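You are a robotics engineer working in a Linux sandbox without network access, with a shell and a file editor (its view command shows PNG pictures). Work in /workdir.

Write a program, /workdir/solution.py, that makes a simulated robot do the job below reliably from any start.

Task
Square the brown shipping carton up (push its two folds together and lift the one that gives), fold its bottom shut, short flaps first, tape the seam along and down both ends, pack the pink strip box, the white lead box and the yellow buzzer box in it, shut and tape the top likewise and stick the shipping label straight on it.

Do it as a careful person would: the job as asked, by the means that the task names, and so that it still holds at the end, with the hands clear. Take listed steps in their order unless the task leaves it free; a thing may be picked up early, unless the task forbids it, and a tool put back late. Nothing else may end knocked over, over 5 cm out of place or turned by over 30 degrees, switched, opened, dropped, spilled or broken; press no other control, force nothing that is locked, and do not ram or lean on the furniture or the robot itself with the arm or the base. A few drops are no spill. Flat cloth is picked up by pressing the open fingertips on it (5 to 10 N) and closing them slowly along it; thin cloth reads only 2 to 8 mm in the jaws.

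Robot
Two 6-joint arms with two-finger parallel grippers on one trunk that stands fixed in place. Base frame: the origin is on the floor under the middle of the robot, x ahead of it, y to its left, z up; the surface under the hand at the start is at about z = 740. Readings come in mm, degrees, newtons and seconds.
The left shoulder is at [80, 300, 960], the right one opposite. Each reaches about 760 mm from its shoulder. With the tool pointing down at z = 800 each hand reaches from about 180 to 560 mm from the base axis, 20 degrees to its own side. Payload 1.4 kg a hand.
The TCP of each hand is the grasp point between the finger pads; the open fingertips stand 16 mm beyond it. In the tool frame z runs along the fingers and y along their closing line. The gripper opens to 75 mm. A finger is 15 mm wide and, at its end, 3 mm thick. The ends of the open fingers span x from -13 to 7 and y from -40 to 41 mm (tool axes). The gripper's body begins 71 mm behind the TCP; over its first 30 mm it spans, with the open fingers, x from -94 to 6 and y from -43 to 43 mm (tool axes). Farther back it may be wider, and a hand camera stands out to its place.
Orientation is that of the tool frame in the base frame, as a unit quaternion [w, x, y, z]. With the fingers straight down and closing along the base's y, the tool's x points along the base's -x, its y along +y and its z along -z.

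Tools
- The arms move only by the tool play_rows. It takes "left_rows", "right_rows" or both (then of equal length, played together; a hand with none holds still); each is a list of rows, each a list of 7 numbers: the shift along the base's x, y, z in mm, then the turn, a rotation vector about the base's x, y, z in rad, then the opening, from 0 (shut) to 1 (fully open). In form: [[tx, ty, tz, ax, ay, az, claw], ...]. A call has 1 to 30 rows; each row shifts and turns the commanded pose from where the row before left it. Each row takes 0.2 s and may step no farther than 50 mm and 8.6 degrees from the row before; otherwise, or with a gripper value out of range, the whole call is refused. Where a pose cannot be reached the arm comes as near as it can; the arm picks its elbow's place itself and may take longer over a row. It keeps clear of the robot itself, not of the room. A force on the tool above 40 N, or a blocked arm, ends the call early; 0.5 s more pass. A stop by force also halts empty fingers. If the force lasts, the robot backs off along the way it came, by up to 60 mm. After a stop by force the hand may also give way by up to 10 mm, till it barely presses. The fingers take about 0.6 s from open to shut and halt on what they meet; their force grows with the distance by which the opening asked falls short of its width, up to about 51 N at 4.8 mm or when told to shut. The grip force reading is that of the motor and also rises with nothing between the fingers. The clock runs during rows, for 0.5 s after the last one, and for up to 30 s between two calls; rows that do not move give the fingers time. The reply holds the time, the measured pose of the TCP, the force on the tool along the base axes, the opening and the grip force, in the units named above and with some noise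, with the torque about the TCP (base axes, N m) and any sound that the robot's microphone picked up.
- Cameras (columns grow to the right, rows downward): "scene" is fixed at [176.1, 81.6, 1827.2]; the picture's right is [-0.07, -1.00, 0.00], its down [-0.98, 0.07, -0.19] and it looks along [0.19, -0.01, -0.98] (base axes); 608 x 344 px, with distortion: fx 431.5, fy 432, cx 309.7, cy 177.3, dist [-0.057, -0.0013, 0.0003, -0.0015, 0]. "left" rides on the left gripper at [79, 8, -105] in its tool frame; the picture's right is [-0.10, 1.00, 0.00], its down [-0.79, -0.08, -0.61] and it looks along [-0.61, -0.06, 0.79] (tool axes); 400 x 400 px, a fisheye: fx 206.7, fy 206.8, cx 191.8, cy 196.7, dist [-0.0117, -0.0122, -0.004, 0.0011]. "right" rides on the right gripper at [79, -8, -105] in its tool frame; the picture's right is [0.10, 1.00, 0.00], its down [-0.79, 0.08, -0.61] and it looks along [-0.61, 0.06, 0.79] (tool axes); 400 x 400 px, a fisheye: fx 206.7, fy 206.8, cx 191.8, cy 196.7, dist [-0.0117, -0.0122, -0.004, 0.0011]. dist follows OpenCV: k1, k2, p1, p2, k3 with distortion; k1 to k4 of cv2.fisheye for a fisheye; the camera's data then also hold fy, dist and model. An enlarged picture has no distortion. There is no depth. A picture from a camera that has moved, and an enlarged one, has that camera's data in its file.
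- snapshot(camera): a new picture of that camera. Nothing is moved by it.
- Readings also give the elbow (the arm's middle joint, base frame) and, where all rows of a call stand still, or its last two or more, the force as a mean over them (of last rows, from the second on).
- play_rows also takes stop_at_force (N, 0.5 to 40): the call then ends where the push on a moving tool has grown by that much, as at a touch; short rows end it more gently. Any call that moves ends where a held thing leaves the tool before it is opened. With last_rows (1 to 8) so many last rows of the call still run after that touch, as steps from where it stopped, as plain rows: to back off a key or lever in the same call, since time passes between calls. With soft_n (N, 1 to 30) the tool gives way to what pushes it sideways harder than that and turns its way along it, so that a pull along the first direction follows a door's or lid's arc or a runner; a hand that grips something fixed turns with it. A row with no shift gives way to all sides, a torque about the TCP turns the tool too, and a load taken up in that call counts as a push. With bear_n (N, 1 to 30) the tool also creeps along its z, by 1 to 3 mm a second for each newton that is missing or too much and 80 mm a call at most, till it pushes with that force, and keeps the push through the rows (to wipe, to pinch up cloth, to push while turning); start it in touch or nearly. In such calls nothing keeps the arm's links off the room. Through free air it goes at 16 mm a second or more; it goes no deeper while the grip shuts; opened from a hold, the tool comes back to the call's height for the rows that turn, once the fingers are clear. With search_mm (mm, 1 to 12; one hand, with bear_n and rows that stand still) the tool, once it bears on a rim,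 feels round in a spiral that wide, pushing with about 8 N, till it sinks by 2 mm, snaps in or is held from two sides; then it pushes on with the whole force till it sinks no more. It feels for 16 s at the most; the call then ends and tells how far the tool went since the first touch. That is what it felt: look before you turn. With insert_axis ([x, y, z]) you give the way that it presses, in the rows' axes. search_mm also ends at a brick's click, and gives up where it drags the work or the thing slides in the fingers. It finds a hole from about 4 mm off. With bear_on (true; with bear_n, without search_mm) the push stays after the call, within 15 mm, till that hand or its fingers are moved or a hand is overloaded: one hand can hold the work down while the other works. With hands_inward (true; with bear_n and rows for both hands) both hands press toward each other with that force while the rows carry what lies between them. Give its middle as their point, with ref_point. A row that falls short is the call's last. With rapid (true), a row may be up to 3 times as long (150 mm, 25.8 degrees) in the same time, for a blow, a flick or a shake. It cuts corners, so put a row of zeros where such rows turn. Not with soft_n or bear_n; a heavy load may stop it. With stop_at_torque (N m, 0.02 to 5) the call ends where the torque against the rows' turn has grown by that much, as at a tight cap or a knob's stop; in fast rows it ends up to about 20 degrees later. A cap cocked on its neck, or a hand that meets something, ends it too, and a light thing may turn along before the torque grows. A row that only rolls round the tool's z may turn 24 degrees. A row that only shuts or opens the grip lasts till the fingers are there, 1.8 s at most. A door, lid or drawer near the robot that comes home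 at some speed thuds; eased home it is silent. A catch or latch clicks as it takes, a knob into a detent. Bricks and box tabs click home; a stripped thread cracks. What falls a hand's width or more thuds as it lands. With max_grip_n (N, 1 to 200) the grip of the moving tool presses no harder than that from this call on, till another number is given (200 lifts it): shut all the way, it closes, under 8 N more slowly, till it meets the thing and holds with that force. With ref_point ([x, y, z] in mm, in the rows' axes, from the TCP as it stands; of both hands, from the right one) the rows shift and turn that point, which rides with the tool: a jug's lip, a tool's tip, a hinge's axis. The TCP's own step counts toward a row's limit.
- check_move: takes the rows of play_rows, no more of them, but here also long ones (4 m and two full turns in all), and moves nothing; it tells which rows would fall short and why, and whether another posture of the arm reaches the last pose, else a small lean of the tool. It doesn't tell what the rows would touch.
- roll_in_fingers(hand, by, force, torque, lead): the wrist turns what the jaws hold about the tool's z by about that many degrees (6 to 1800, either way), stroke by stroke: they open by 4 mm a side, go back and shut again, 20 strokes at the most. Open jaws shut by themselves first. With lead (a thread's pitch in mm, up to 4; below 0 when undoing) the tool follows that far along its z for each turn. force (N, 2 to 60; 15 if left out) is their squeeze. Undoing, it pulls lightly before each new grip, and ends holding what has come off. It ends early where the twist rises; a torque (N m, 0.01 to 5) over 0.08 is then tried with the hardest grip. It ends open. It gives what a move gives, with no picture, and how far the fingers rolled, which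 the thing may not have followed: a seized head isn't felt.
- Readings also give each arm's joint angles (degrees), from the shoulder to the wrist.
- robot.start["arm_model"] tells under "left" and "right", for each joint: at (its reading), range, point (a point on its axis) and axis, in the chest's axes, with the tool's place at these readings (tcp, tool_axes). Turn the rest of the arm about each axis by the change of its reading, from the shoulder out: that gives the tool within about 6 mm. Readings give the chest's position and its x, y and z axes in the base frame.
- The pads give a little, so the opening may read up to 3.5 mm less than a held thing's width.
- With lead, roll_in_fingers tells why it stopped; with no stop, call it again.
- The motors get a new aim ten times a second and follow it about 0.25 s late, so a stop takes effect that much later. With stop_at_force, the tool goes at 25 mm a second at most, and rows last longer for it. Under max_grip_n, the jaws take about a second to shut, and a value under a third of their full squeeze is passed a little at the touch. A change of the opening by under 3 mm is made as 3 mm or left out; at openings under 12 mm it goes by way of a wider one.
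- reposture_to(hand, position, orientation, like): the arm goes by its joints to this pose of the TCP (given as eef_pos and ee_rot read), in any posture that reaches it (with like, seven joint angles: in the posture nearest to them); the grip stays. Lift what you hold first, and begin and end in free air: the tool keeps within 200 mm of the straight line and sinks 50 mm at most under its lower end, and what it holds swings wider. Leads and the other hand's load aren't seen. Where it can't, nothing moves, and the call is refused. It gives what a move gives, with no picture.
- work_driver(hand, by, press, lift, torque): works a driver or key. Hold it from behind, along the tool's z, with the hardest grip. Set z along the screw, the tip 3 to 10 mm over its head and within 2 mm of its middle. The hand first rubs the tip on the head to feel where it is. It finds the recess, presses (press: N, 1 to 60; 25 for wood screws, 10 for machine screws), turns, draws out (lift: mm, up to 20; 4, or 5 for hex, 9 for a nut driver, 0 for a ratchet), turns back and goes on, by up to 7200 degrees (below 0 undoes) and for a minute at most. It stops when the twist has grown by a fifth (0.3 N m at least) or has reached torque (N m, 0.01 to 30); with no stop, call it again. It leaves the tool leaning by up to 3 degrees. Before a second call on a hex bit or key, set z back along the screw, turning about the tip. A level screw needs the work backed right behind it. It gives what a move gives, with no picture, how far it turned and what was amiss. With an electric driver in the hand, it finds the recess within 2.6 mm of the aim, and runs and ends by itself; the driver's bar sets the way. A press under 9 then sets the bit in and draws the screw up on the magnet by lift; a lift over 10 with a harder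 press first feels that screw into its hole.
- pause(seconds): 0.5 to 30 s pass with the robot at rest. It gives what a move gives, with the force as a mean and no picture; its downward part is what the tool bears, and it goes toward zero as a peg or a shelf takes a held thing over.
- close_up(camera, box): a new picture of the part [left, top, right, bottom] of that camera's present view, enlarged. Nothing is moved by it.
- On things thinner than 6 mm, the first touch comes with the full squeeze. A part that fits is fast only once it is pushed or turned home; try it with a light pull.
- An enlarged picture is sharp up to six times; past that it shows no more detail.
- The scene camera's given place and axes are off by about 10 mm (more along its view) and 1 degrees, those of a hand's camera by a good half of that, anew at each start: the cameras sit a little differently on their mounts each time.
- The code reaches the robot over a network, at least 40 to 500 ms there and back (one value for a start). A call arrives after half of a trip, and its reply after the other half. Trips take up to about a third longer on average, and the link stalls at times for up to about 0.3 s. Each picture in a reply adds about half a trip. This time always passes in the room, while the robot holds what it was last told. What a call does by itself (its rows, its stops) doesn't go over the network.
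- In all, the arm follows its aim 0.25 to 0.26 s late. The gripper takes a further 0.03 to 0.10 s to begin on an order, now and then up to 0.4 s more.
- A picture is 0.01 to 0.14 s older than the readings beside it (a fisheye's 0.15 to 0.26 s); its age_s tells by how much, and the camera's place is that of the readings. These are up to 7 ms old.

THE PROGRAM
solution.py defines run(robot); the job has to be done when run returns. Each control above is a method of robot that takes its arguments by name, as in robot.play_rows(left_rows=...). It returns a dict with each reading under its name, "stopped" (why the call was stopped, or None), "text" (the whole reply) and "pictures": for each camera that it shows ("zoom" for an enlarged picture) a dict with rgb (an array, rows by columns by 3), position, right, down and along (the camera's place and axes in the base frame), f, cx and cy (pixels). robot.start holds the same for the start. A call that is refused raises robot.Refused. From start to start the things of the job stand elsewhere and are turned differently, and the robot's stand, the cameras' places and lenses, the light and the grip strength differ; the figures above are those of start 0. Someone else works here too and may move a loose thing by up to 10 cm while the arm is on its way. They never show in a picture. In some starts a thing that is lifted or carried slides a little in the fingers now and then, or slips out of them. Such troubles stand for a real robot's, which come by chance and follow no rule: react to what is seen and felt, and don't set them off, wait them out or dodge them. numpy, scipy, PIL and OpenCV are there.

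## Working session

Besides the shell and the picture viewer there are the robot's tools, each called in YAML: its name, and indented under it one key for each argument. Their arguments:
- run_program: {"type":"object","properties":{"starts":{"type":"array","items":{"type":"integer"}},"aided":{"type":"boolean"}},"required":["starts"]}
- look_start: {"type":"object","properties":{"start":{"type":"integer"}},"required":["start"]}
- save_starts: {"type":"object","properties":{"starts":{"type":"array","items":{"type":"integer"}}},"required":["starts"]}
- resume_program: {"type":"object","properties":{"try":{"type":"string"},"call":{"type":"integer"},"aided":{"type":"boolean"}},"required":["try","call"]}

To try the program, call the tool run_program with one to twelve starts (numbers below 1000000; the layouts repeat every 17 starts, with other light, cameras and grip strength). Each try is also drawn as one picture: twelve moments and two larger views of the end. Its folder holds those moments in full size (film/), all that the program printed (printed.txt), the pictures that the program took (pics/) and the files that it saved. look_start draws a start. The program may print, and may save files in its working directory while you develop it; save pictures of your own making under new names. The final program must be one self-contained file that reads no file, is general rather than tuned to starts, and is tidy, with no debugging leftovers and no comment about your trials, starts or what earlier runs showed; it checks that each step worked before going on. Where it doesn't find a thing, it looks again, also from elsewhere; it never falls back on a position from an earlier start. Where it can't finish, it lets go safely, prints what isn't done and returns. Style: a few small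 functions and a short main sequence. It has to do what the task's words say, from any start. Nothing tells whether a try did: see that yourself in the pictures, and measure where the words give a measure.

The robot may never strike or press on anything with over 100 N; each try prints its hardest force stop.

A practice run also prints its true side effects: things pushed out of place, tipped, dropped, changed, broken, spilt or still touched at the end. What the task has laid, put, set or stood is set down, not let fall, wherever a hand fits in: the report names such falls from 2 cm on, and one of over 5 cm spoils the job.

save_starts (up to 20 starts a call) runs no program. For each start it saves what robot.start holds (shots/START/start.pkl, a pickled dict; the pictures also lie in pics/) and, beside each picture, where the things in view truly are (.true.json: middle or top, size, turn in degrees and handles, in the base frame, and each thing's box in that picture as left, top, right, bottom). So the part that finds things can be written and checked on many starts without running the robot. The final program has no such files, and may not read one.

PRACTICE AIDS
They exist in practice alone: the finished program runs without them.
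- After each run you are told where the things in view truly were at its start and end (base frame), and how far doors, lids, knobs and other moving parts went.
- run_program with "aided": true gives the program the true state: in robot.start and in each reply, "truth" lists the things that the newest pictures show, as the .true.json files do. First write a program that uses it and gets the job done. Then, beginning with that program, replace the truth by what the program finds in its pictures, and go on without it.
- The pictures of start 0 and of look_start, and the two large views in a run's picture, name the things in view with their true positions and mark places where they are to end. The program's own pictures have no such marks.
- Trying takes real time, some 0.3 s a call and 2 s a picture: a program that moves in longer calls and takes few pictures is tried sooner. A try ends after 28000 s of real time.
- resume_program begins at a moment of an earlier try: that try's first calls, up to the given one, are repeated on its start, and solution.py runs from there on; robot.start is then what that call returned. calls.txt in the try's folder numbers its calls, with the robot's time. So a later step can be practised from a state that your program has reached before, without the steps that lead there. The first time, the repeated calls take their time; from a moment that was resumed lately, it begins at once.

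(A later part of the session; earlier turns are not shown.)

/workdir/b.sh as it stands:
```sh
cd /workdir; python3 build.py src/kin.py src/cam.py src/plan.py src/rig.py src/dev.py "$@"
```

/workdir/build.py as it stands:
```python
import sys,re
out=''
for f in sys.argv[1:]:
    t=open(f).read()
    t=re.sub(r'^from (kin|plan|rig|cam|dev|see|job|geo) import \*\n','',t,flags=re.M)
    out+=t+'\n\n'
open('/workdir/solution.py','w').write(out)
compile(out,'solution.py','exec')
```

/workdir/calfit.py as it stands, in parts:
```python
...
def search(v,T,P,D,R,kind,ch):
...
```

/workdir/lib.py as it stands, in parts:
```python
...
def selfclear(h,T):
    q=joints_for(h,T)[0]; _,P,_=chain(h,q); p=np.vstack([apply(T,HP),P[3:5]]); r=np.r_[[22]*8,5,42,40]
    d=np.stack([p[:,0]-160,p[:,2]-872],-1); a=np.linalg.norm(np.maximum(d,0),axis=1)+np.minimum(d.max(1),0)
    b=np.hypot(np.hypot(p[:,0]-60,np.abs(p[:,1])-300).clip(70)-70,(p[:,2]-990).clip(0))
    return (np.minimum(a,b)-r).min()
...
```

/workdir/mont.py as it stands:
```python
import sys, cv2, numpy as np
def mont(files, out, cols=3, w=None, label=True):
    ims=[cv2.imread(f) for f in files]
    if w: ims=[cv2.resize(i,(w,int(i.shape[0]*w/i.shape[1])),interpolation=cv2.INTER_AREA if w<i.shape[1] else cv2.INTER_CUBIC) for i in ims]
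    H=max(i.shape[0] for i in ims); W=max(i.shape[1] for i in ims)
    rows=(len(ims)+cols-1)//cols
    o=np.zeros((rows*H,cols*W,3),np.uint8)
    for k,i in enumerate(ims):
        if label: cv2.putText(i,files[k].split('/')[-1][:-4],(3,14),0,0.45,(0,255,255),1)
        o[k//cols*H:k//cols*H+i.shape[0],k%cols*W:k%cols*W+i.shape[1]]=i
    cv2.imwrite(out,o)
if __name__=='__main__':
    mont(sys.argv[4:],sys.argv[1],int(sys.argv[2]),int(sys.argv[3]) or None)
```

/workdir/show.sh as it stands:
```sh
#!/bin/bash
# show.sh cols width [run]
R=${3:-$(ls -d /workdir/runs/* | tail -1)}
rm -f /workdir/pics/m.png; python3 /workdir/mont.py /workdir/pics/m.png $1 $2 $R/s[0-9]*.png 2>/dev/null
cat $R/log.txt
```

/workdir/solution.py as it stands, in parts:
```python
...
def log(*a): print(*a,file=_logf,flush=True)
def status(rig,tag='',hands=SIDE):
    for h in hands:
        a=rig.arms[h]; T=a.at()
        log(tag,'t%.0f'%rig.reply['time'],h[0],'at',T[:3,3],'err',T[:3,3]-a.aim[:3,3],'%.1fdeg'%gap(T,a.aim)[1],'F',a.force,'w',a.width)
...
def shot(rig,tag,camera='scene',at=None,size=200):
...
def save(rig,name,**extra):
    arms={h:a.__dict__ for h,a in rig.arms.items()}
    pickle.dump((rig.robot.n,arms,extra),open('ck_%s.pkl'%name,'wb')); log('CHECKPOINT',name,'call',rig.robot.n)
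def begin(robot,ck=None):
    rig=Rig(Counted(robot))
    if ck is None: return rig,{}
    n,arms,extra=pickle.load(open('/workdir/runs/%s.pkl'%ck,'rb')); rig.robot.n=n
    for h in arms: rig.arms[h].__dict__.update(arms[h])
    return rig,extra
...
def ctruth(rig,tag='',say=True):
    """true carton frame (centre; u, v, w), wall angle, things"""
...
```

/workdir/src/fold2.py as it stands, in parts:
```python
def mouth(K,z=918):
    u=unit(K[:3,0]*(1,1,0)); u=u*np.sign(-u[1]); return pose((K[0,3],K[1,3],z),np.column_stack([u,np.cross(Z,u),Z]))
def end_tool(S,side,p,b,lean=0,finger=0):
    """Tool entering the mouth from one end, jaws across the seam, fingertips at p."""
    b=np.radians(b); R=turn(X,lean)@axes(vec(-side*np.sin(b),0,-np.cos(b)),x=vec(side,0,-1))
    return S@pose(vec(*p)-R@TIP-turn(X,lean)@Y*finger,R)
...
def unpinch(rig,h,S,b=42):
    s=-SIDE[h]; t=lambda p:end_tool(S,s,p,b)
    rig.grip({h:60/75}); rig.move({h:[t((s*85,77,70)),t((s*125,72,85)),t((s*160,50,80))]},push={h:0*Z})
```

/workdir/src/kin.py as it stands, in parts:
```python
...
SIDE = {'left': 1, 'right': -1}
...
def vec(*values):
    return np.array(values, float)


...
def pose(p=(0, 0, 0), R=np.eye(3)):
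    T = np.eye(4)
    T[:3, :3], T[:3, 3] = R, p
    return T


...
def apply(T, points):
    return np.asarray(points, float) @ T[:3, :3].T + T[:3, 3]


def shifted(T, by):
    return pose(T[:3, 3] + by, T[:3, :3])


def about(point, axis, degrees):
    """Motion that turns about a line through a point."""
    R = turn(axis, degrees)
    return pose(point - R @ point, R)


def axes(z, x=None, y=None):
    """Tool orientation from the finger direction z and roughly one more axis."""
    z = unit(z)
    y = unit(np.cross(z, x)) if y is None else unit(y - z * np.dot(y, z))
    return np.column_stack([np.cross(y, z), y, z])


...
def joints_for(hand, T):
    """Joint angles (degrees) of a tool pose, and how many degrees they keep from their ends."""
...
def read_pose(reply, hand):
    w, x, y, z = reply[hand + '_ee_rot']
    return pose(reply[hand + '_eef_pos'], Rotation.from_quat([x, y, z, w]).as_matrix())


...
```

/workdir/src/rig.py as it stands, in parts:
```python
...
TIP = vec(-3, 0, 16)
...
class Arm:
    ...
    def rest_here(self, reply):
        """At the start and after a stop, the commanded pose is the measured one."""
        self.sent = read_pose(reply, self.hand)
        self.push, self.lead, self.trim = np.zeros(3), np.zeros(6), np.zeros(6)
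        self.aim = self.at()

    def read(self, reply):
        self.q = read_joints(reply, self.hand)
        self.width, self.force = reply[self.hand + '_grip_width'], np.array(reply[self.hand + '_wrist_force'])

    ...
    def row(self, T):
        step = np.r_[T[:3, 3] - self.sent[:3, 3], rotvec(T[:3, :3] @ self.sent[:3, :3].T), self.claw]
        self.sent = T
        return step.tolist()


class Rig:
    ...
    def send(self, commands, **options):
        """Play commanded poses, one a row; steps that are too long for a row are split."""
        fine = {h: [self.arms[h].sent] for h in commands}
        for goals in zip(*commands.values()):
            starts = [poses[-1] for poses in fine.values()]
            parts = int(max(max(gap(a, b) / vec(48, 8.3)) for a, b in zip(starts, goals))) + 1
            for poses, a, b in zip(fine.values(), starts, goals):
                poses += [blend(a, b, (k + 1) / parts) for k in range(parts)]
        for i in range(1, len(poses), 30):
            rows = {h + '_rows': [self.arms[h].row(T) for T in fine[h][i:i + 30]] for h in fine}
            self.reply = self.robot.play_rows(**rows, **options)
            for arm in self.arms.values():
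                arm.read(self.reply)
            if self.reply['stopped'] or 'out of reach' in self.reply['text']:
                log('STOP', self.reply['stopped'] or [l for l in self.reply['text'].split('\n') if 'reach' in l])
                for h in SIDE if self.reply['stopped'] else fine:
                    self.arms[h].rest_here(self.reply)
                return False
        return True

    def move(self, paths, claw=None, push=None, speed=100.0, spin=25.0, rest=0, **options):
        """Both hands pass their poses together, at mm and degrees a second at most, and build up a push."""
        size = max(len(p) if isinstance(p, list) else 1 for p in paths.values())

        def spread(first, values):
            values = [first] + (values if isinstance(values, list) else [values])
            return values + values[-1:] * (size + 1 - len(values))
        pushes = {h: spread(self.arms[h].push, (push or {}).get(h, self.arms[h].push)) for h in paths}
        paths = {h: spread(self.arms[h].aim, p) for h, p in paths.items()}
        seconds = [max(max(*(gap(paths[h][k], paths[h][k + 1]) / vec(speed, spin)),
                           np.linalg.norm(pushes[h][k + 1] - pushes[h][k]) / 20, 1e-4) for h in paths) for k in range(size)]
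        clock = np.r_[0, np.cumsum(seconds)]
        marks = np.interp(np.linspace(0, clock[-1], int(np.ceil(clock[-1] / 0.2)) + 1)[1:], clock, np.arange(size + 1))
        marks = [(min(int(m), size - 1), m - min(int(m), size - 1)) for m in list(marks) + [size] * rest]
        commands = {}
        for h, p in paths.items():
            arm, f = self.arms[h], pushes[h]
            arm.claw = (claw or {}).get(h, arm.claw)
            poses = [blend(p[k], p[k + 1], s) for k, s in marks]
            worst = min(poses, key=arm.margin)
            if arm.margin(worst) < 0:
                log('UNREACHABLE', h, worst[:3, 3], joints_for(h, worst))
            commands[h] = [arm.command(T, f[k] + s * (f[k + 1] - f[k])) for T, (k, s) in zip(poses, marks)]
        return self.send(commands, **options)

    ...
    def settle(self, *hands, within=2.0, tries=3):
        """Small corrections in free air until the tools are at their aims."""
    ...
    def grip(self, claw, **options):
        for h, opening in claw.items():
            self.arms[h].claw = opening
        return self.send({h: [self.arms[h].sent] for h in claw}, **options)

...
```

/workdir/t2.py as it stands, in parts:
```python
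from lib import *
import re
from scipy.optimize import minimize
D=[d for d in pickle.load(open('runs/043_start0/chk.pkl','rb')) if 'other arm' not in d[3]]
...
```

```bash
cd /workdir; python3 - <<'E'
s=open('src/rig.py').read()
old=s[s.index("        for i in range(1, len(poses), 30):"):s.index("    def move(self")]
new='''        for i in range(1, len(poses), 30):
            rows = {h + '_rows': [self.arms[h].row(T) for T in fine[h][i:i + 30]] for h in fine}
            self.reply = self.robot.play_rows(**rows, **options)
            stop = self.reply['stopped'] or ''
            for arm in self.arms.values():
                arm.read(self.reply)
            if 'left the tool' in stop:
                log('LOOSE', stop)
                done = min(i + int(re.search(r'row (\\d+)', stop)[1]), len(poses) - 1)
                rest = {h: fine[h][done:] if h in fine else [arm.sent] * (len(poses) - done) for h, arm in self.arms.items()}
                for h, arm in self.arms.items():
                    arm.sent = read_pose(self.reply, h)
                return self.send(rest, **options)
            if stop or 'out of reach' in self.reply['text']:
                log('STOP', stop or [l for l in self.reply['text'].split('\\n') if 'reach' in l])
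                for h in SIDE if stop else fine:
                    self.arms[h].rest_here(self.reply)
                return False
        return True

'''
s=s.replace(old,new); open('src/rig.py','w').write(s)
s=open('src/kin.py').read()
if 'import re' not in s: open('src/kin.py','w').write('import re\n'+s)
s=open('src/rig.py').read()
if 'import re' not in s: open('src/rig.py','w').write(s)
E
cat > src/fold3.py <<'E'
def flap_tool(S,h,a,r,u,b=62,inset=0):
    """The left hand's fingers astride the near long flap, the right hand's astride the far one; the flap folded by a."""
    s=-SIDE[h]; return about(apply(S,(0,s*75,0)),S[:3,0],s*a)@end_tool(S,s,(s*u,s*(76-inset),r),b)
def each(f): return {h:f(h) for h in SIDE}
def forks(rig,S):
    rig.move(each(lambda h:[flap_tool(S,h,0,70,165),flap_tool(S,h,0,48,140)]),each(lambda h:50/75),each(lambda h:0*Z)); rig.settle(*SIDE)
    rig.move(each(lambda h:[flap_tool(S,h,0,34,84),flap_tool(S,h,0,7,66)]),push=each(lambda h:[0*Z,-2*Z]),speed=50); rig.settle(*SIDE); ctruth(rig,'in')
    rig.move(each(lambda h:flap_tool(S,h,0,7,66,inset=3)),each(lambda h:15/75)); ctruth(rig,'fork'); status(rig,'fork'); save(rig,'forked',S=S)
def roll(rig,S):
    rig.move(each(lambda h:[flap_tool(S,h,a,7,66,inset=3) for a in (13,26,38)]),spin=12); ctruth(rig,'38'); status(rig,'38')
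    rig.move(each(lambda h:flap_tool(S,h,38,7,66)),each(lambda h:0),each(lambda h:0*Z)); ctruth(rig,'shut'); status(rig,'38')
    for h in ('right','left'):
        rig.grip({h:16/75}); rig.move({h:flap_tool(S,h,34,46,88)},speed=50)
        rig.settle(h); rig.grip({h:0}); ctruth(rig,'regrip')
    rig.move(each(lambda h:[flap_tool(S,h,a,46,88) for a in (44,54,62)]),spin=14); ctruth(rig,'rolled'); status(rig,'rolled')
    shot(rig,'60',at=(380,-30,900),size=200); save(rig,'rolled',S=S)
def cover(rig,S):
    L,R=rig.arms['left'],rig.arms['right']; u=S[:3,0]; t=lambda p:end_tool(S,-1,p,30)
    rig.move({'left':flap_tool(S,'left',48,48,92)},{'left':22/75}); ctruth(rig,'unroll')
    rig.move({'left':flap_tool(S,'left',42,62,135)},speed=50); ctruth(rig,'out')
    rig.move({'left':[t((-135,-20,85)),t((-72,-16,76))]},{'left':1}); rig.settle('left')
    rig.move({'left':[t((-72,-14,52)),t((-72,0,36))]},speed=30); ctruth(rig,'36')
    rig.move({'left':t((-72,0,24))},{'left':56/75},{'left':-7*Z},speed=30); ctruth(rig,'touch'); status(rig,'touch')
    rig.grip({'right':22/75})
    rig.move({'right':flap_tool(S,'right',62,56,135)},speed=40); ctruth(rig,'out'); status(rig,'out')
    rig.move({'left':t((-72,0,5))},{'left':40/75},{'left':-11*Z},speed=30); ctruth(rig,'shut'); status(rig,'shut'); shot(rig,'shut',at=(380,-30,900),size=200); save(rig,'shut',S=S)
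E
cat > src/e21.py <<'E'
def run(robot):
    rig,ex=begin(robot,'056_start0/ck_short2'); K,th,T=ctruth(rig,'begin'); S=mouth(K); L=rig.arms['left']; A=L.aim; d=vec(-12,-12,0)
    rig.move({'left':[shifted(A,6*Z),shifted(A,d+6*Z),shifted(A,d)]},speed=50)
    unpinch(rig,'left',S); K,th,T=ctruth(rig,'free'); S=mouth(K)
    forks(rig,S); roll(rig,S); K,th,T=ctruth(rig); S=mouth(K)
    cover(rig,S)
E
./b.sh src/fold2.py src/fold3.py src/e21.py; head -8 solution.py
```

```text
import re
import numpy as np
import cv2
from scipy.optimize import least_squares
from scipy.spatial.transform import Rotation

X, Y, Z = np.eye(3)
SIDE = {'left': 1, 'right': -1}
```

resume_program:
  try: "056_start0"
  call: 102
  aided: true

```text
start 0: the program ran to its end; ended at 188 s after 54 calls; force stops 0; side effects: ship carton back bottom is still touched; ship carton right bottom is still touched; picture: runs/062_start0/film.png
truly, at the start (base frame, mm): pink strip box middle [420.0, 270.0, 758.0], turned 171.0 degrees; brown shipping carton inside top [348.0, 84.0, 818.0], turned -87.0 degrees; white lead box middle [317.0, 406.0, 759.0], turned -175.0 degrees; yellow buzzer box middle [477.0, 471.0, 757.0], turned 65.0 degrees; shipping label middle [613.0, -229.0, 815.0], turned -101.0 degrees; brown shipping carton back bottom flap middle [311.0, -68.0, 751.0], turned to 0.0 degrees (shut 90.0, open 0.0); brown shipping carton front bottom flap middle [303.0, 81.0, 742.0], turned to 0.0 degrees (shut 90.0, open 0.0); brown shipping carton left bottom flap middle [306.0, 117.0, 748.0], turned to 0.0 degrees (shut 90.0, open 0.0); brown shipping carton back wall middle [400.0, -64.0, 751.0], turned to 178.0 degrees (shut 90.0, open 0.0); brown shipping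 carton left wall middle [390.0, 121.0, 748.0], turned to 2.0 degrees (shut 90.0, open 0.0); brown shipping carton back top flap middle [489.0, -59.0, 751.0], turned to 0.0 degrees (shut 90.0, open 0.0); brown shipping carton front top flap middle [481.0, 91.0, 742.0], turned to 0.0 degrees (shut 90.0, open 0.0); brown shipping carton left top flap middle [475.0, 126.0, 748.0], turned to 0.0 degrees (shut 90.0, open 0.0)
truly, at the end (base frame, mm): brown shipping carton middle [276.0, -100.0, 872.0], turned -99.0 degrees; pink strip box middle [420.0, 270.0, 758.0], turned 171.0 degrees; brown shipping carton inside top [348.0, -114.0, 921.0], turned -99.0 degrees; white lead box middle [317.0, 406.0, 759.0], turned -175.0 degrees; yellow buzzer box middle [477.0, 471.0, 757.0], turned 65.0 degrees; shipping label middle [613.0, -229.0, 815.0], turned -101.0 degrees; brown shipping carton left wall middle [369.0, -4.0, 883.0], turned to 88.3 degrees (shut 90.0, open 0.0); brown shipping carton right bottom flap middle [337.0, -189.0, 919.0], turned to 90.0 degrees (shut 90.0, open 0.0); brown shipping carton back bottom flap middle [397.0, -129.0, 959.0], turned to 39.6 degrees (shut 90.0, open 0.0); brown shipping carton left bottom flap middle [358.0, -44.0, 930.0], turned to 84.8 degrees (shut 90.0, open 0.0); brown shipping carton right wall middle [333.0, -225.0, 870.0], turned to 88.3 degrees (shut 90.0, open 0.0); brown shipping carton back wall middle [426.0, -129.0, 881.0], turned to 91.7 degrees (shut 90.0, open 0.0); brown shipping carton left top flap middle [375.0, 0.0, 798.0], turned to -1.2 degrees (shut 90.0, open 0.0); brown shipping carton front bottom flap middle [278.0, -105.0, 960.0], turned to 13.1 degrees (shut 90.0, open 0.0); brown shipping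 carton right top flap middle [339.0, -221.0, 786.0], turned to -0.0 degrees (shut 90.0, open 0.0); brown shipping carton back top flap middle [433.0, -125.0, 792.0], turned to -1.1 degrees (shut 90.0, open 0.0)
truly, parts that move: brown shipping carton back bottom flap turns from 90 (shut) to 0 (open) degrees: 0 at the start, -3.8 to 57.1 on the way, 39.6 at the end; brown shipping carton front bottom flap turns from 90 (shut) to 0 (open) degrees: 0 at the start, -1.5 to 37.5 on the way, 13.1 at the end; brown shipping carton left bottom flap turns from 90 (shut) to 0 (open) degrees: 0 at the start, 0 to 91.4 on the way, 84.8 at the end; brown shipping carton back wall turns from 90 (shut) to 0 (open) degrees: 178 at the start, 90.8 to 178 on the way, 91.7 at the end; brown shipping carton left wall turns from 90 (shut) to 0 (open) degrees: 2 at the start, 2 to 89.2 on the way, 88.3 at the end; brown shipping carton back top flap turns from 90 (shut) to 0 (open) degrees: 0 at the start, -2 to 0.1 on the way, -1.1 at the end; brown shipping carton front top flap turns from 90 (shut) to 0 (open) degrees: 0 at the start, 0 to 7.1 on the way, 7.1 at the end; brown shipping carton left top flap turns from 90 (shut) to 0 (open) degrees: 0 at the start, -1.3 to 0 on the way, -1.2 at the end
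```

```bash
cd /workdir; ./show.sh 2 600
```

```text
   begin th=87 bT=-2 fB=-2 fT=2 lB=61 lT=-1 rB=123 | c [382.8 -30.5 866.3] yaw -87.5 uz -0.00 v [ 0.  0. -1.] 
   free th=87 bB=-4 bT=-1 fB=-1 fT=2 lB=61 lT=-1 rB=106 | c [371.  -40.  866.3] yaw -87.9 uz 0.00 v [-0.  0. -1.] 
UNREACHABLE right [ 451.7 -216.8  993. ] (array([  -6. ,   33.2,   70.1,   91.1,   60.3, -106.4]), np.float64(-3.071663858462429))
   in th=87 bB=-4 fB=-1 lB=85 rB=92 | c [373.7 -42.  866.3] yaw -87.7 uz 0.00 v [-0. -0. -1.] 
   fork th=87 bB=-4 fB=-1 lB=80 lT=-1 rB=92 | c [372.  -42.7 866.3] yaw -85.3 uz -0.00 v [ 0.  0. -1.] 
fork t150 l at [295.5  40.2 931.6] err [0.4 1.3 1.7] 0.3deg F [-4.2  0.6  0.1] w 14.6
fork t150 r at [ 449.2 -119.   927.9] err [ 2.3 -0.1 -2. ] 0.4deg F [ 5.3 -0.8  1.5] w 14.6
CHECKPOINT forked call 118
   38 th=89 bB=28 fB=24 lB=89 lT=-1 rB=97 | c [373.5 -44.  866.3] yaw -88.0 uz -0.00 v [-0.  0. -1.] 
38 t154 l at [307.4  35.5 930.5] err [ 5.4 -3.6  4.4] 3.4deg F [-5.6 -0.1  3.4] w 15.2
38 t154 r at [ 437.3 -120.7  925.8] err [-2.7 -1.6 -0.3] 1.9deg F [ 2.9 -2.4  4.1] w 15.2
   shut th=89 bB=37 fB=34 lB=88 lT=-1 rB=93 | c [373.  -42.3 866.3] yaw -87.4 uz 0.00 v [ 0. -0. -1.] 
38 t155 l at [309.7  36.  927. ] err [10.  -3.  -0.9] 4.0deg F [ 4.6 -0.1  0.3] w 2.8
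38 t155 r at [ 434.5 -119.2  924.6] err [-7.9 -0.1 -3.3] 2.6deg F [-4.  -0.5  1.9] w 4.2
   regrip th=88 bB=28 fB=38 lB=88 lT=-1 rB=88 | c [364.4 -59.8 885.5] yaw -91.2 uz 0.07 v [ 0.07 -0.07 -1.  ] 
LOOSE stopped in row 4 (left hand): the held thing left the tool; the commanded pose is now the measured one
   regrip th=89 bB=24 fB=18 lB=84 lT=-1 rB=88 | c [390.2 -70.2 888.5] yaw -92.2 uz 0.07 v [ 0.22 -0.08 -0.97] 
   rolled th=88 bB=46 fB=10 lB=85 lT=-1 rB=90 | c [373.3 -57.5 880.8] yaw -91.3 uz -0.00 v [ 0.29 -0.01 -0.96] 
rolled t172 l at [339.1  62.4 942.4] err [ 2.4  0.  -0.3] 0.9deg F [-4.9 -1.9  0.6] w 0.0
rolled t172 r at [ 406.4 -140.7  958. ] err [ 1.2  1.7 15.3] 2.5deg F [-0.5 -2.1  6.2] w 2.8
CHECKPOINT rolled call 140
    th=88 bB=47 fB=10 lB=85 lT=-1 rB=90 | c [373.3 -57.5 880.8] yaw -91.3 uz -0.00 v [ 0.29 -0.01 -0.96] 
   unroll th=88 bB=47 fB=12 lB=85 lT=-1 rB=90 | c [373.4 -57.3 880.8] yaw -91.3 uz -0.00 v [ 0.29 -0.01 -0.96] 
   out th=88 bB=47 fB=12 lB=85 lT=-1 rB=90 | c [373.4 -57.2 880.8] yaw -91.3 uz -0.00 v [ 0.29 -0.01 -0.96] 
   36 th=88 bB=51 fB=13 lB=86 lT=-1 rB=90 | c [376.1 -59.2 878.5] yaw -93.8 uz 0.00 v [ 0.23 -0.02 -0.97] 
   touch th=88 bB=57 fB=13 lB=86 lT=-1 rB=91 | c [368.3 -63.  872.5] yaw -95.4 uz 0.03 v [ 0.08 -0.04 -1.  ] 
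touch t182 l at [394.2  17.5 962.3] err [19.1 -7.6  7.9] 5.2deg F [ 0.8 -1.2  9.3] w 56.0
touch t182 r at [ 409.1 -147.6  939.9] err [ 3.8 -5.2 -2.9] 2.2deg F [2.2 0.3 0.2] w 2.8
   out th=88 bB=40 bT=-1 fB=13 lB=85 lT=-1 rB=90 | c [ 351.4 -114.5  876.3] yaw -99.1 uz -0.05 v [ 0.07  0.04 -1.  ] 
out t186 l at [370.9  33.3 930. ] err [ -4.3   8.2 -24.3] 4.1deg F [0.1 0.  1.7] w 56.0
out t186 r at [ 392.1 -210.2  943.8] err [ 0.5 -1.8 -3.7] 1.0deg F [-0.3  2.2 -3.2] w 22.0
   shut th=88 bB=40 bT=-1 fB=13 lB=85 lT=-1 rB=90 | c [ 351.  -114.5  876.4] yaw -99.2 uz -0.05 v [ 0.07  0.04 -1.  ] 
shut t187 l at [356.8  47.4 895.5] err [-18.3  22.3 -39.8] 9.0deg F [-0.4  0.5  1.6] w 40.0
shut t187 r at [ 391.4 -210.1  944.2] err [-0.2 -1.6 -3.2] 0.8deg F [ 0.9  1.6 -3. ] w 22.0
CHECKPOINT shut call 156
```

```bash
cd /workdir; cat > src/fold3.py <<'E'
def flap_tool(S,h,a=0,r=7,u=56,b=57,inset=0,out=0):
    """The left hand's fingers astride the near long flap, the right hand's astride the far one; the flap folded by a."""
    s=-SIDE[h]; return about(apply(S,(0,s*75,0)),S[:3,0],s*a)@end_tool(S,s,(s*u,s*(76-inset),r),b)@pose((0,0,-out))
def each(f): return {h:f(h) for h in SIDE}
def forks(rig,S):
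    rig.move(each(lambda h:[flap_tool(S,h,0,66,165,inset=20),flap_tool(S,h,0,52,138)]),each(lambda h:50/75),each(lambda h:0*Z)); rig.settle(*SIDE)
    rig.move(each(lambda h:[flap_tool(S,h,0,36,76),flap_tool(S,h)]),push=each(lambda h:[0*Z,-2*Z]),speed=50); rig.settle(*SIDE); ctruth(rig,'in')
    rig.move(each(lambda h:flap_tool(S,h,inset=2)),each(lambda h:15/75)); ctruth(rig,'fork'); status(rig,'fork'); save(rig,'forked',S=S)
def roll(rig,S):
    rig.move(each(lambda h:[flap_tool(S,h,a,inset=2) for a in (13,26,38)]),spin=12); ctruth(rig,'38'); status(rig,'38')
    rig.move(each(lambda h:flap_tool(S,h,38,inset=-1)),each(lambda h:0),each(lambda h:0*Z)); ctruth(rig,'shut')
    rig.move(each(lambda h:[flap_tool(S,h,a,inset=-2) for a in (50,62)]),spin=14); ctruth(rig,'rolled'); status(rig,'rolled')
    shot(rig,'60',at=(380,-30,900),size=200); save(rig,'rolled',S=S)
def leave(rig,h,S,a=36):
    rig.move({h:flap_tool(S,h,a,inset=-2)},spin=18); ctruth(rig,'unroll'); rig.grip({h:22/75}); ctruth(rig,'open')
    rig.move({h:[flap_tool(S,h,a,out=40,inset=-3),flap_tool(S,h,a,out=95,inset=-3)]},speed=50); ctruth(rig,'out')
def cover(rig,S):
    L,R=rig.arms['left'],rig.arms['right']; u=S[:3,0]; t=lambda p:end_tool(S,-1,p,34)
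    leave(rig,'left',S); K,th,T=ctruth(rig); S=mouth(K); save(rig,'left',S=S)
    rig.move({'left':[t((-140,-24,80)),t((-66,-20,76))]},{'left':1}); rig.settle('left')
    rig.move({'left':[t((-66,-18,52)),t((-66,0,38))]},speed=30); ctruth(rig,'36'); status(rig,'36')
    rig.move({'left':t((-66,0,28))},{'left':56/75},{'left':-8*Z},speed=30); ctruth(rig,'touch'); status(rig,'touch')
    rig.grip({'right':14/75}); P=R.aim; ctruth(rig,'open')
    rig.move({'right':[P@pose((0,0,-40)),P@pose((0,0,-95))]},speed=40); ctruth(rig,'out'); status(rig,'out')
    rig.move({'left':t((-66,0,5))},{'left':40/75},{'left':-11*Z},speed=30); ctruth(rig,'shut'); status(rig,'shut'); shot(rig,'shut',at=(380,-30,900),size=200); save(rig,'shut',S=S)
E
./b.sh src/fold2.py src/fold3.py src/e21.py
```

```text
(no output)
```

resume_program:
  try: "056_start0"
  call: 102
  aided: true

```text
start 0: the program ran to its end; ended at 181 s after 46 calls; force stops 0; side effects: ship carton back bottom is still touched; picture: runs/063_start0/film.png
truly, at the start (base frame, mm): pink strip box middle [420.0, 270.0, 758.0], turned 171.0 degrees; brown shipping carton inside top [348.0, 84.0, 818.0], turned -87.0 degrees; white lead box middle [317.0, 406.0, 759.0], turned -175.0 degrees; yellow buzzer box middle [477.0, 471.0, 757.0], turned 65.0 degrees; shipping label middle [613.0, -229.0, 815.0], turned -101.0 degrees; brown shipping carton back bottom flap middle [311.0, -68.0, 751.0], turned to 0.0 degrees (shut 90.0, open 0.0); brown shipping carton front bottom flap middle [303.0, 81.0, 742.0], turned to 0.0 degrees (shut 90.0, open 0.0); brown shipping carton left bottom flap middle [306.0, 117.0, 748.0], turned to 0.0 degrees (shut 90.0, open 0.0); brown shipping carton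 back wall middle [400.0, -64.0, 751.0], turned to 178.0 degrees (shut 90.0, open 0.0); brown shipping carton left wall middle [390.0, 121.0, 748.0], turned to 2.0 degrees (shut 90.0, open 0.0); brown shipping carton back top flap middle [489.0, -59.0, 751.0], turned to 0.0 degrees (shut 90.0, open 0.0); brown shipping carton front top flap middle [481.0, 91.0, 742.0], turned to 0.0 degrees (shut 90.0, open 0.0); brown shipping carton left top flap middle [475.0, 126.0, 748.0], turned to 0.0 degrees (shut 90.0, open 0.0)
truly, at the end (base frame, mm): brown shipping carton middle [290.0, -72.0, 863.0], turned -98.0 degrees; pink strip box middle [420.0, 270.0, 758.0], turned 171.0 degrees; brown shipping carton inside top [357.0, -85.0, 920.0], turned -98.0 degrees; white lead box middle [317.0, 406.0, 759.0], turned -175.0 degrees; yellow buzzer box middle [477.0, 471.0, 757.0], turned 65.0 degrees; shipping label middle [613.0, -229.0, 815.0], turned -101.0 degrees; brown shipping carton left wall middle [380.0, 25.0, 883.0], turned to 88.7 degrees (shut 90.0, open 0.0); brown shipping carton right bottom flap middle [346.0, -160.0, 920.0], turned to 87.4 degrees (shut 90.0, open 0.0); brown shipping carton back bottom flap middle [400.0, -97.0, 963.0], turned to 41.3 degrees (shut 90.0, open 0.0); brown shipping carton right wall middle [348.0, -196.0, 870.0], turned to 88.7 degrees (shut 90.0, open 0.0); brown shipping carton left bottom flap middle [365.0, -14.0, 930.0], turned to 85.0 degrees (shut 90.0, open 0.0); brown shipping carton back wall middle [439.0, -98.0, 889.0], turned to 91.3 degrees (shut 90.0, open 0.0); brown shipping carton left top flap middle [396.0, 29.0, 800.0], turned to -1.5 degrees (shut 90.0, open 0.0); brown shipping carton front bottom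 flap middle [287.0, -77.0, 951.0], turned to 19.9 degrees (shut 90.0, open 0.0); brown shipping carton right top flap middle [360.0, -207.0, 788.0], turned to -21.8 degrees (shut 90.0, open 0.0); brown shipping carton back top flap middle [454.0, -95.0, 802.0], turned to 0.4 degrees (shut 90.0, open 0.0)
truly, parts that move: brown shipping carton back bottom flap turns from 90 (shut) to 0 (open) degrees: 0 at the start, -5.4 to 42.5 on the way, 41.3 at the end; brown shipping carton front bottom flap turns from 90 (shut) to 0 (open) degrees: 0 at the start, -1.5 to 40.9 on the way, 19.9 at the end; brown shipping carton left bottom flap turns from 90 (shut) to 0 (open) degrees: 0 at the start, 0 to 91.9 on the way, 85 at the end; brown shipping carton back wall turns from 90 (shut) to 0 (open) degrees: 178 at the start, 87.5 to 178 on the way, 91.3 at the end; brown shipping carton left wall turns from 90 (shut) to 0 (open) degrees: 2 at the start, 2 to 92.5 on the way, 88.7 at the end; brown shipping carton back top flap turns from 90 (shut) to 0 (open) degrees: 0 at the start, -2 to 0.4 on the way, 0.4 at the end; brown shipping carton front top flap turns from 90 (shut) to 0 (open) degrees: 0 at the start, -41.5 to 2.8 on the way, -41.5 at the end; brown shipping carton left top flap turns from 90 (shut) to 0 (open) degrees: 0 at the start, -1.5 to 0 on the way, -1.5 at the end
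```

```bash
cd /workdir; ./show.sh 2 600
```

```text
   begin th=87 bT=-2 fB=-2 fT=2 lB=61 lT=-1 rB=123 | c [382.8 -30.5 866.3] yaw -87.5 uz -0.00 v [ 0.  0. -1.] 
   free th=87 bB=-4 bT=-1 fB=-1 fT=2 lB=61 lT=-1 rB=106 | c [371.  -40.  866.3] yaw -87.9 uz 0.00 v [-0.  0. -1.] 
   in th=88 bB=-4 lB=87 rB=92 | c [372.5 -38.  866.3] yaw -86.1 uz 0.00 v [-0. -0. -1.] 
   fork th=88 bB=-3 lB=86 rB=92 | c [371.4 -37.8 866.3] yaw -85.8 uz 0.00 v [ 0. -0. -1.] 
fork t149 l at [294.3  28.3 930.8] err [-0.2 -0.1 -0.4] 0.3deg F [-3.3  0.1  0.7] w 14.6
fork t149 r at [ 446.1 -107.9  928.5] err [-1.4  0.5 -2.7] 0.5deg F [ 5.5 -1.6  3.1] w 14.6
CHECKPOINT forked call 118
   38 th=90 bB=30 fB=25 lB=91 rB=99 | c [373.5 -38.5 866.3] yaw -87.7 uz -0.00 v [-0.  0. -1.] 
38 t153 l at [308.   25.2 928.7] err [ 5.6 -3.5  0.9] 2.9deg F [-5.6  0.4  3.1] w 15.2
38 t153 r at [ 437.  -111.2  923.9] err [-2.6 -2.5 -3.9] 2.4deg F [ 4.5 -0.9  4.7] w 15.2
   shut th=91 bB=37 fB=35 lB=88 rB=96 | c [372.9 -38.  866.3] yaw -87.0 uz 0.00 v [ 0. -0. -1.] 
   rolled th=92 bB=38 fB=41 fT=3 lB=88 rB=94 | c [375.  -41.4 866.3] yaw -93.0 uz -0.00 v [-0.  0. -1.] 
rolled t157 l at [321.3  27.2 927. ] err [17.6 -1.5  0.2] 20.3deg F [-11.6   5.2  10.8] w 3.2
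rolled t157 r at [ 429.5 -115.4  925.1] err [-8.8 -6.7 -1.8] 27.5deg F [  7.  -12.7  35. ] w 7.8
CHECKPOINT rolled call 125
    th=92 bB=38 fB=41 fT=3 lB=88 rB=94 | c [375.  -41.3 866.3] yaw -93.0 uz 0.00 v [-0. -0. -1.] 
   unroll th=92 bB=41 fB=40 fT=-38 lB=88 rB=94 rT=-10 | c [394.6 -31.5 877.6] yaw -91.8 uz -0.03 v [ 0.21  0.02 -0.98] 
   open th=92 bB=41 fB=40 fT=-42 lB=88 rB=94 rT=-12 | c [392.7 -27.9 877.7] yaw -90.5 uz -0.03 v [ 0.24  0.02 -0.97] 
UNREACHABLE left [342.8 111.3 972.9] (array([-12. ,  30. ,  83.9,  88.9, -61.5,  74.6]), np.float64(-0.867148497391554))
   out th=92 bB=42 fB=40 lB=88 lT=-1 rB=94 rT=-31 | c [398.5 -15.2 882.6] yaw -90.4 uz -0.10 v [ 0.3   0.09 -0.95] 
    th=92 bB=42 fB=40 lB=88 lT=-1 rB=94 rT=-31 | c [398.5 -15.  882.6] yaw -90.4 uz -0.10 v [ 0.3   0.09 -0.95] 
CHECKPOINT left call 133
UNREACHABLE left [346.4 114.1 977. ] (array([-12.4,  27.5,  84. ,  86.1, -58.5,  72.6]), np.float64(1.856113253903274))
   36 th=92 bB=42 fB=41 lB=89 lT=-1 rB=93 rT=-36 | c [398.4 -11.6 880.2] yaw -89.2 uz -0.09 v [ 0.34  0.09 -0.94] 
36 t173 l at [412.2  54.3 979.4] err [13.2 -8.2 11.8] 4.7deg F [-3.9  2.   0.4] w 75.0
36 t173 r at [434.1 -90.9 953.5] err [-4.1 17.8 26.6] 6.5deg F [-2.5  2.1 14.3] w 3.2
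   touch th=92 bB=42 fB=40 lB=88 lT=-1 rB=89 rT=-39 | c [395.5 -11.5 873.7] yaw -87.7 uz -0.06 v [ 0.36  0.07 -0.93] 
touch t174 l at [420.8  54.2 970.8] err [21.8 -8.2 13.2] 7.1deg F [ 1.2 -0.4 11.9] w 56.8
touch t174 r at [431.6 -87.5 950.2] err [-6.7 21.2 23.3] 6.2deg F [-0.7  2.8 13.9] w 3.2
   open th=91 bB=34 fB=38 lB=86 rB=88 rT=-46 | c [394.9 -12.5 870.4] yaw -86.4 uz -0.08 v [ 0.32  0.09 -0.94] 
   out th=89 bB=41 fB=20 lB=85 lT=-2 rB=87 rT=-22 | c [364.2 -85.1 876.3] yaw -98.1 uz -0.06 v [ 0.17  0.03 -0.98] 
out t179 l at [389.4  72.1 927.7] err [ -9.6   9.6 -29.8] 5.1deg F [-0.5 -0.5  2.2] w 55.6
out t179 r at [ 392.8 -186.8  949.4] err [-2.7  3.2 -1.7] 0.7deg F [ 4.   1.1 -0.7] w 12.4
   shut th=89 bB=41 fB=20 lB=85 lT=-2 rB=87 rT=-22 | c [364.3 -85.2 876.3] yaw -98.2 uz -0.06 v [ 0.18  0.03 -0.98] 
shut t181 l at [378.8  80.9 896.1] err [-20.2  18.5 -38.5] 8.9deg F [0.5 0.6 1.3] w 39.6
shut t181 r at [ 392.5 -187.2  949. ] err [-2.9  2.8 -2.1] 0.7deg F [3.5 0.9 0.6] w 12.4
CHECKPOINT shut call 148
```

```bash
cd /workdir; python3 - <<'E'
s=open('src/fold3.py').read()
s=s[:s.index('def roll(')]+'''def roll(rig,S):
    rig.move(each(lambda h:[flap_tool(S,h,a,inset=2) for a in (13,26,38)]),spin=12); ctruth(rig,'38'); status(rig,'38')
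    rig.move(each(lambda h:flap_tool(S,h,39,inset=-1)),each(lambda h:0),each(lambda h:0*Z)); ctruth(rig,'shut')
    rig.move(each(lambda h:flap_tool(S,h,20,inset=-1)),spin=18); ctruth(rig,'unroll'); rig.grip(each(lambda h:32/75)); ctruth(rig,'open')
    rig.move(each(lambda h:flap_tool(S,h,20,46,84,62)),speed=60); rig.settle(*SIDE); K,th,T=ctruth(rig,'up'); rig.grip(each(lambda h:0)); ctruth(rig,'regrip')
    for A in ((28,36),(48,62)):
        rig.move(each(lambda h:[flap_tool(S,h,a,46,84,62) for a in A]),spin=14); ctruth(rig,'rolled'); status(rig,'rolled')
    shot(rig,'60',at=(380,-30,900),size=200); save(rig,'rolled',S=S)
def leave(rig,h,S,a=38):
    rig.move({h:[flap_tool(S,h,b,46,84,62) for b in (50,a)]},spin=18); ctruth(rig,'unroll'); rig.grip({h:36/75}); ctruth(rig,'open')
    rig.move({h:flap_tool(S,h,a,58,140,62)},speed=60); ctruth(rig,'out')
def cover(rig,S):
    L,R=rig.arms['left'],rig.arms['right']; u=S[:3,0]; t=lambda p:end_tool(S,-1,p,34)
    leave(rig,'left',S); K,th,T=ctruth(rig); S=mouth(K); save(rig,'left',S=S)
    rig.move({'left':[t((-140,-24,80)),t((-66,-20,76))]},{'left':1}); rig.settle('left')
    rig.move({'left':[t((-66,-18,52)),t((-66,0,38))]},speed=30); ctruth(rig,'36'); status(rig,'36')
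    rig.move({'left':t((-66,0,28))},{'left':56/75},{'left':-8*Z},speed=30); ctruth(rig,'touch'); status(rig,'touch')
    rig.grip({'right':24/75}); P=R.aim; ctruth(rig,'open')
    rig.move({'right':P@pose((0,0,-55))},speed=40); ctruth(rig,'out'); status(rig,'out')
    rig.move({'left':t((-66,0,5))},{'left':40/75},{'left':-11*Z},speed=30); ctruth(rig,'shut'); status(rig,'shut'); shot(rig,'shut',at=(380,-30,900),size=200); save(rig,'shut',S=S)
'''
open('src/fold3.py','w').write(s)
E
cat > src/e22.py <<'E'
def run(robot):
    rig,ex=begin(robot,'063_start0/ck_forked'); S=ex['S']
    roll(rig,S); K,th,T=ctruth(rig); S=mouth(K)
    if min(T['c front bottom flap']['now'],T['c back bottom flap']['now'])>45: cover(rig,S)
E
./b.sh src/fold2.py src/fold3.py src/e22.py
```

```text
(no output)
```

resume_program:
  try: "063_start0"
  call: 118
  aided: true

```text
start 0: the program ran to its end; ended at 168 s after 21 calls; force stops 0; side effects: ship carton back is still touched; ship carton back bottom is still touched; ship carton right bottom is still touched; picture: runs/064_start0/film.png
truly, at the start (base frame, mm): pink strip box middle [420.0, 270.0, 758.0], turned 171.0 degrees; brown shipping carton inside top [348.0, 84.0, 818.0], turned -87.0 degrees; white lead box middle [317.0, 406.0, 759.0], turned -175.0 degrees; yellow buzzer box middle [477.0, 471.0, 757.0], turned 65.0 degrees; shipping label middle [613.0, -229.0, 815.0], turned -101.0 degrees; brown shipping carton back bottom flap middle [311.0, -68.0, 751.0], turned to 0.0 degrees (shut 90.0, open 0.0); brown shipping carton front bottom flap middle [303.0, 81.0, 742.0], turned to 0.0 degrees (shut 90.0, open 0.0); brown shipping carton left bottom flap middle [306.0, 117.0, 748.0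], turned to 0.0 degrees (shut 90.0, open 0.0); brown shipping carton back wall middle [400.0, -64.0, 751.0], turned to 178.0 degrees (shut 90.0, open 0.0); brown shipping carton left wall middle [390.0, 121.0, 748.0], turned to 2.0 degrees (shut 90.0, open 0.0); brown shipping carton back top flap middle [489.0, -59.0, 751.0], turned to 0.0 degrees (shut 90.0, open 0.0); brown shipping carton front top flap middle [481.0, 91.0, 742.0], turned to 0.0 degrees (shut 90.0, open 0.0); brown shipping carton left top flap middle [475.0, 126.0, 748.0], turned to 0.0 degrees (shut 90.0, open 0.0)
truly, at the end (base frame, mm): brown shipping carton middle [385.0, -52.0, 803.0], turned -90.0 degrees; pink strip box middle [420.0, 270.0, 758.0], turned 171.0 degrees; white lead box middle [317.0, 406.0, 759.0], turned -175.0 degrees; yellow buzzer box middle [477.0, 471.0, 757.0], turned 65.0 degrees; shipping label middle [613.0, -229.0, 815.0], turned -101.0 degrees; brown shipping carton right bottom flap middle [385.0, -125.0, 894.0], turned to 85.6 degrees (shut 90.0, open 0.0); brown shipping carton left bottom flap middle [382.0, 23.0, 898.0], turned to 77.9 degrees (shut 90.0, open 0.0); brown shipping carton back bottom flap middle [391.0, -51.0, 974.0], turned to 11.2 degrees (shut 90.0, open 0.0); brown shipping carton back wall middle [469.0, -51.0, 932.0], turned to 89.7 degrees (shut 90.0, open 0.0); brown shipping carton right wall middle [427.0, -163.0, 867.0], turned to 90.3 degrees (shut 90.0, open 0.0); brown shipping carton left wall middle [427.0, 60.0, 867.0], turned to 90.3 degrees (shut 90.0, open 0.0); brown shipping carton front bottom flap middle [317.0, -52.0, 859.0], turned to 14.1 degrees (shut 90.0, open 0.0); brown shipping carton right top flap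 middle [498.0, -164.0, 821.0], turned to -0.1 degrees (shut 90.0, open 0.0); brown shipping carton back top flap middle [543.0, -51.0, 883.0], turned to 0.1 degrees (shut 90.0, open 0.0); brown shipping carton left top flap middle [498.0, 59.0, 821.0], turned to 1.5 degrees (shut 90.0, open 0.0); label feeder middle [638.0, -234.0, 777.0], turned -101.0 degrees
truly, parts that move: brown shipping carton back bottom flap turns from 90 (shut) to 0 (open) degrees: 0 at the start, -5.4 to 36.8 on the way, 11.2 at the end; brown shipping carton front bottom flap turns from 90 (shut) to 0 (open) degrees: 0 at the start, -1.5 to 34.9 on the way, 14.1 at the end; brown shipping carton left bottom flap turns from 90 (shut) to 0 (open) degrees: 0 at the start, 0 to 91.9 on the way, 77.9 at the end; brown shipping carton back wall turns from 90 (shut) to 0 (open) degrees: 178 at the start, 88.3 to 178 on the way, 89.7 at the end; brown shipping carton left wall turns from 90 (shut) to 0 (open) degrees: 2 at the start, 2 to 91.7 on the way, 90.3 at the end; brown shipping carton back top flap turns from 90 (shut) to 0 (open) degrees: 0 at the start, -2 to 0.1 on the way, 0.1 at the end; brown shipping carton front top flap turns from 90 (shut) to 0 (open) degrees: 0 at the start, -0.8 to 6.9 on the way, 6.9 at the end; brown shipping carton left top flap turns from 90 (shut) to 0 (open) degrees: 0 at the start, -1.3 to 1.5 on the way, 1.5 at the end
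```

```bash
cd /workdir; ./show.sh 2 600
```

```text
   38 th=90 bB=30 fB=25 lB=91 rB=99 | c [373.5 -38.5 866.3] yaw -87.7 uz -0.00 v [-0.  0. -1.] 
38 t153 l at [308.   25.2 928.7] err [ 5.6 -3.5  0.9] 2.9deg F [-5.8  0.6  3.3] w 15.2
38 t153 r at [ 437.  -111.2  923.9] err [-2.6 -2.5 -3.9] 2.4deg F [ 4.7 -1.   3.4] w 15.2
   shut th=90 bB=37 fB=35 lB=88 rB=96 | c [373.5 -37.7 866.6] yaw -87.2 uz -0.00 v [-0.  0. -1.] 
   unroll th=91 bB=20 fB=19 lB=85 rB=91 | c [371.1 -31.4 867.8] yaw -86.5 uz -0.00 v [ 0.01  0.   -1.  ] 
   open th=92 bB=14 fB=15 lB=86 rB=90 | c [373.3 -35.5 866.6] yaw -89.8 uz -0.00 v [ 0.  0. -1.] 
   up th=91 bB=8 fB=12 lB=77 lT=-1 rB=86 | c [366.5 -66.  883.9] yaw -91.7 uz 0.10 v [ 0.1  -0.1  -0.99] 
   regrip th=90 bB=11 fB=14 lB=77 lT=-1 rB=85 | c [381.8 -67.4 887.5] yaw -90.2 uz 0.09 v [ 0.16 -0.09 -0.98] 
   rolled th=90 bB=14 fB=12 lB=78 lT=-1 rB=86 | c [387.2 -61.2 887.3] yaw -92.7 uz 0.02 v [ 0.33 -0.03 -0.94] 
rolled t165 l at [302.9  62.8 956.5] err [-18.7   5.   -3.2] 6.9deg F [-9.1  3.  -0.8] w 0.0
rolled t165 r at [ 420.4 -140.4  970.9] err [-0.  -2.6 11.2] 3.8deg F [ 6.2 -4.4  4.2] w 3.0
   rolled th=90 bB=11 fB=14 lB=78 lT=2 rB=86 | c [427.  -51.6 867.4] yaw -90.0 uz 0.00 v [ 0.84 -0.   -0.55] 
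rolled t168 l at [338.4  56.4 938.8] err [ 1.5 -2.  -4. ] 0.7deg F [-5.7 -0.1  0.3] w 0.0
rolled t168 r at [ 405.  -129.3  963.4] err [-0.1  9.  20.6] 5.7deg F [-1.4 -0.9  6.1] w 2.8
CHECKPOINT rolled call 138
    th=90 bB=11 fB=14 lB=78 lT=2 rB=86 | c [426.9 -51.6 867.4] yaw -90.0 uz 0.00 v [ 0.84 -0.   -0.55] 
```

```bash
cd /workdir; cat > t3.py <<'E'
from lib import *
from rig import *
exec(open('src/fold2.py').read().split('SHORT=')[0])
np.set_printoptions(precision=0,suppress=True,linewidth=200)
for z in (918,843):
  for x in (380,410):
    for y in (-40,0,40):
      S=pose((x,y,z),np.column_stack([-Y,X,Z])); u=S[:3,0]; out=[]
      b=np.radians(47); R=axes((np.sin(b),0,-np.cos(b)),x=(1,0,1))
      for p in ((55,-30,0),(55,-30,85),(-100,-30,85)):
        T=S@pose(vec(*p)-R@TIP,R); q,m=joints_for('left',T); out.append('%.0f'%m)
      out.append(str(q))
      for b in (50,62):
          P=end_tool(S,1,(90,77,54),b); pv=apply(S,(0,77,0)); A=(0,35,60,76)
          m=[joints_for('right',about(pv,u,a)@P)[1] for a in A]; c=min(selfclear('right',about(pv,u,a)@P) for a in (0,)+A)
          out.append('r%d:%s c%.0f'%(b,np.array(m),c))
      print(z,x,y,' '.join(out))
E
python3 t3.py; ls pics runs/064_start0/film runs/064_start0/*.png
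```

```text
918 380 -40 -22 -22 6 [ -15.    3.  113.   48.  -45. -112.] r50:[22. 41. 19.  7.] c24 r62:[26. 29. 21. 12.] c44
918 380 0 -16 -16 17 [  -8.    3.  113.   56.  -46. -101.] r50:[29. 47. 21. 11.] c38 r62:[28. 35. 22. 10.] c51
918 380 40 -10 -10 23 [  0.   5. 110.  65. -47. -90.] r50:[34. 49. 25. 13.] c58 r62:[30. 41. 24. 10.] c66
918 410 -40 -19 -19 8 [ -14.   10.  106.   50.  -45. -110.] r50:[17. 40. 25. 14.] c53 r62:[22. 29. 28. 16.] c74
918 410 0 -14 -14 18 [  -7.   10.  105.   58.  -47. -100.] r50:[24. 46. 27. 15.] c65 r62:[27. 34. 28. 14.] c80
918 410 40 -7 -7 22 [  0.  11. 103.  66. -47. -90.] r50:[29. 51. 30. 16.] c83 r62:[29. 39. 31. 14.] c91
843 380 -40 -22 -22 6 [ -15.    9.  125.   30.  -45. -112.] r50:[ 38.  36.  13. -21.] c4 r62:[ 26.  29.  17. -16.] c19
843 380 0 -16 -16 17 [  -8.    9.  124.   38.  -46. -101.] r50:[ 40.  37.  16. -18.] c6 r62:[ 28.  35.  18. -16.] c20
843 380 40 -10 -10 28 [  0.  11. 122.  47. -47. -90.] r50:[ 42.  40.  20. -13.] c9 r62:[ 30.  38.  16. -14.] c23
843 410 -40 -19 -19 8 [ -14.   15.  117.   33.  -45. -110.] r50:[ 34.  40.  20. -12.] c27 r62:[26. 29. 24. -8.] c47
843 410 0 -14 -14 18 [  -7.   15.  116.   41.  -47. -100.] r50:[ 40.  44.  22. -10.] c29 r62:[27. 34. 23. -9.] c48
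843 410 40 -7 -7 28 [  0.  17. 114.  49. -47. -90.] r50:[41. 47. 26. -7.] c33 r62:[29. 39. 22. -7.] c50
runs/064_start0/film.png
runs/064_start0/s00_60.png

pics:
all_a.png
all_b.png
m.png

runs/064_start0/film:
00_133s.png
01_140s.png
02_148s.png
03_153s.png
04_155s.png
05_157s.png
06_158s.png
07_162s.png
08_163s.png
09_168s.png
10_168s.png
11_168s.png
```

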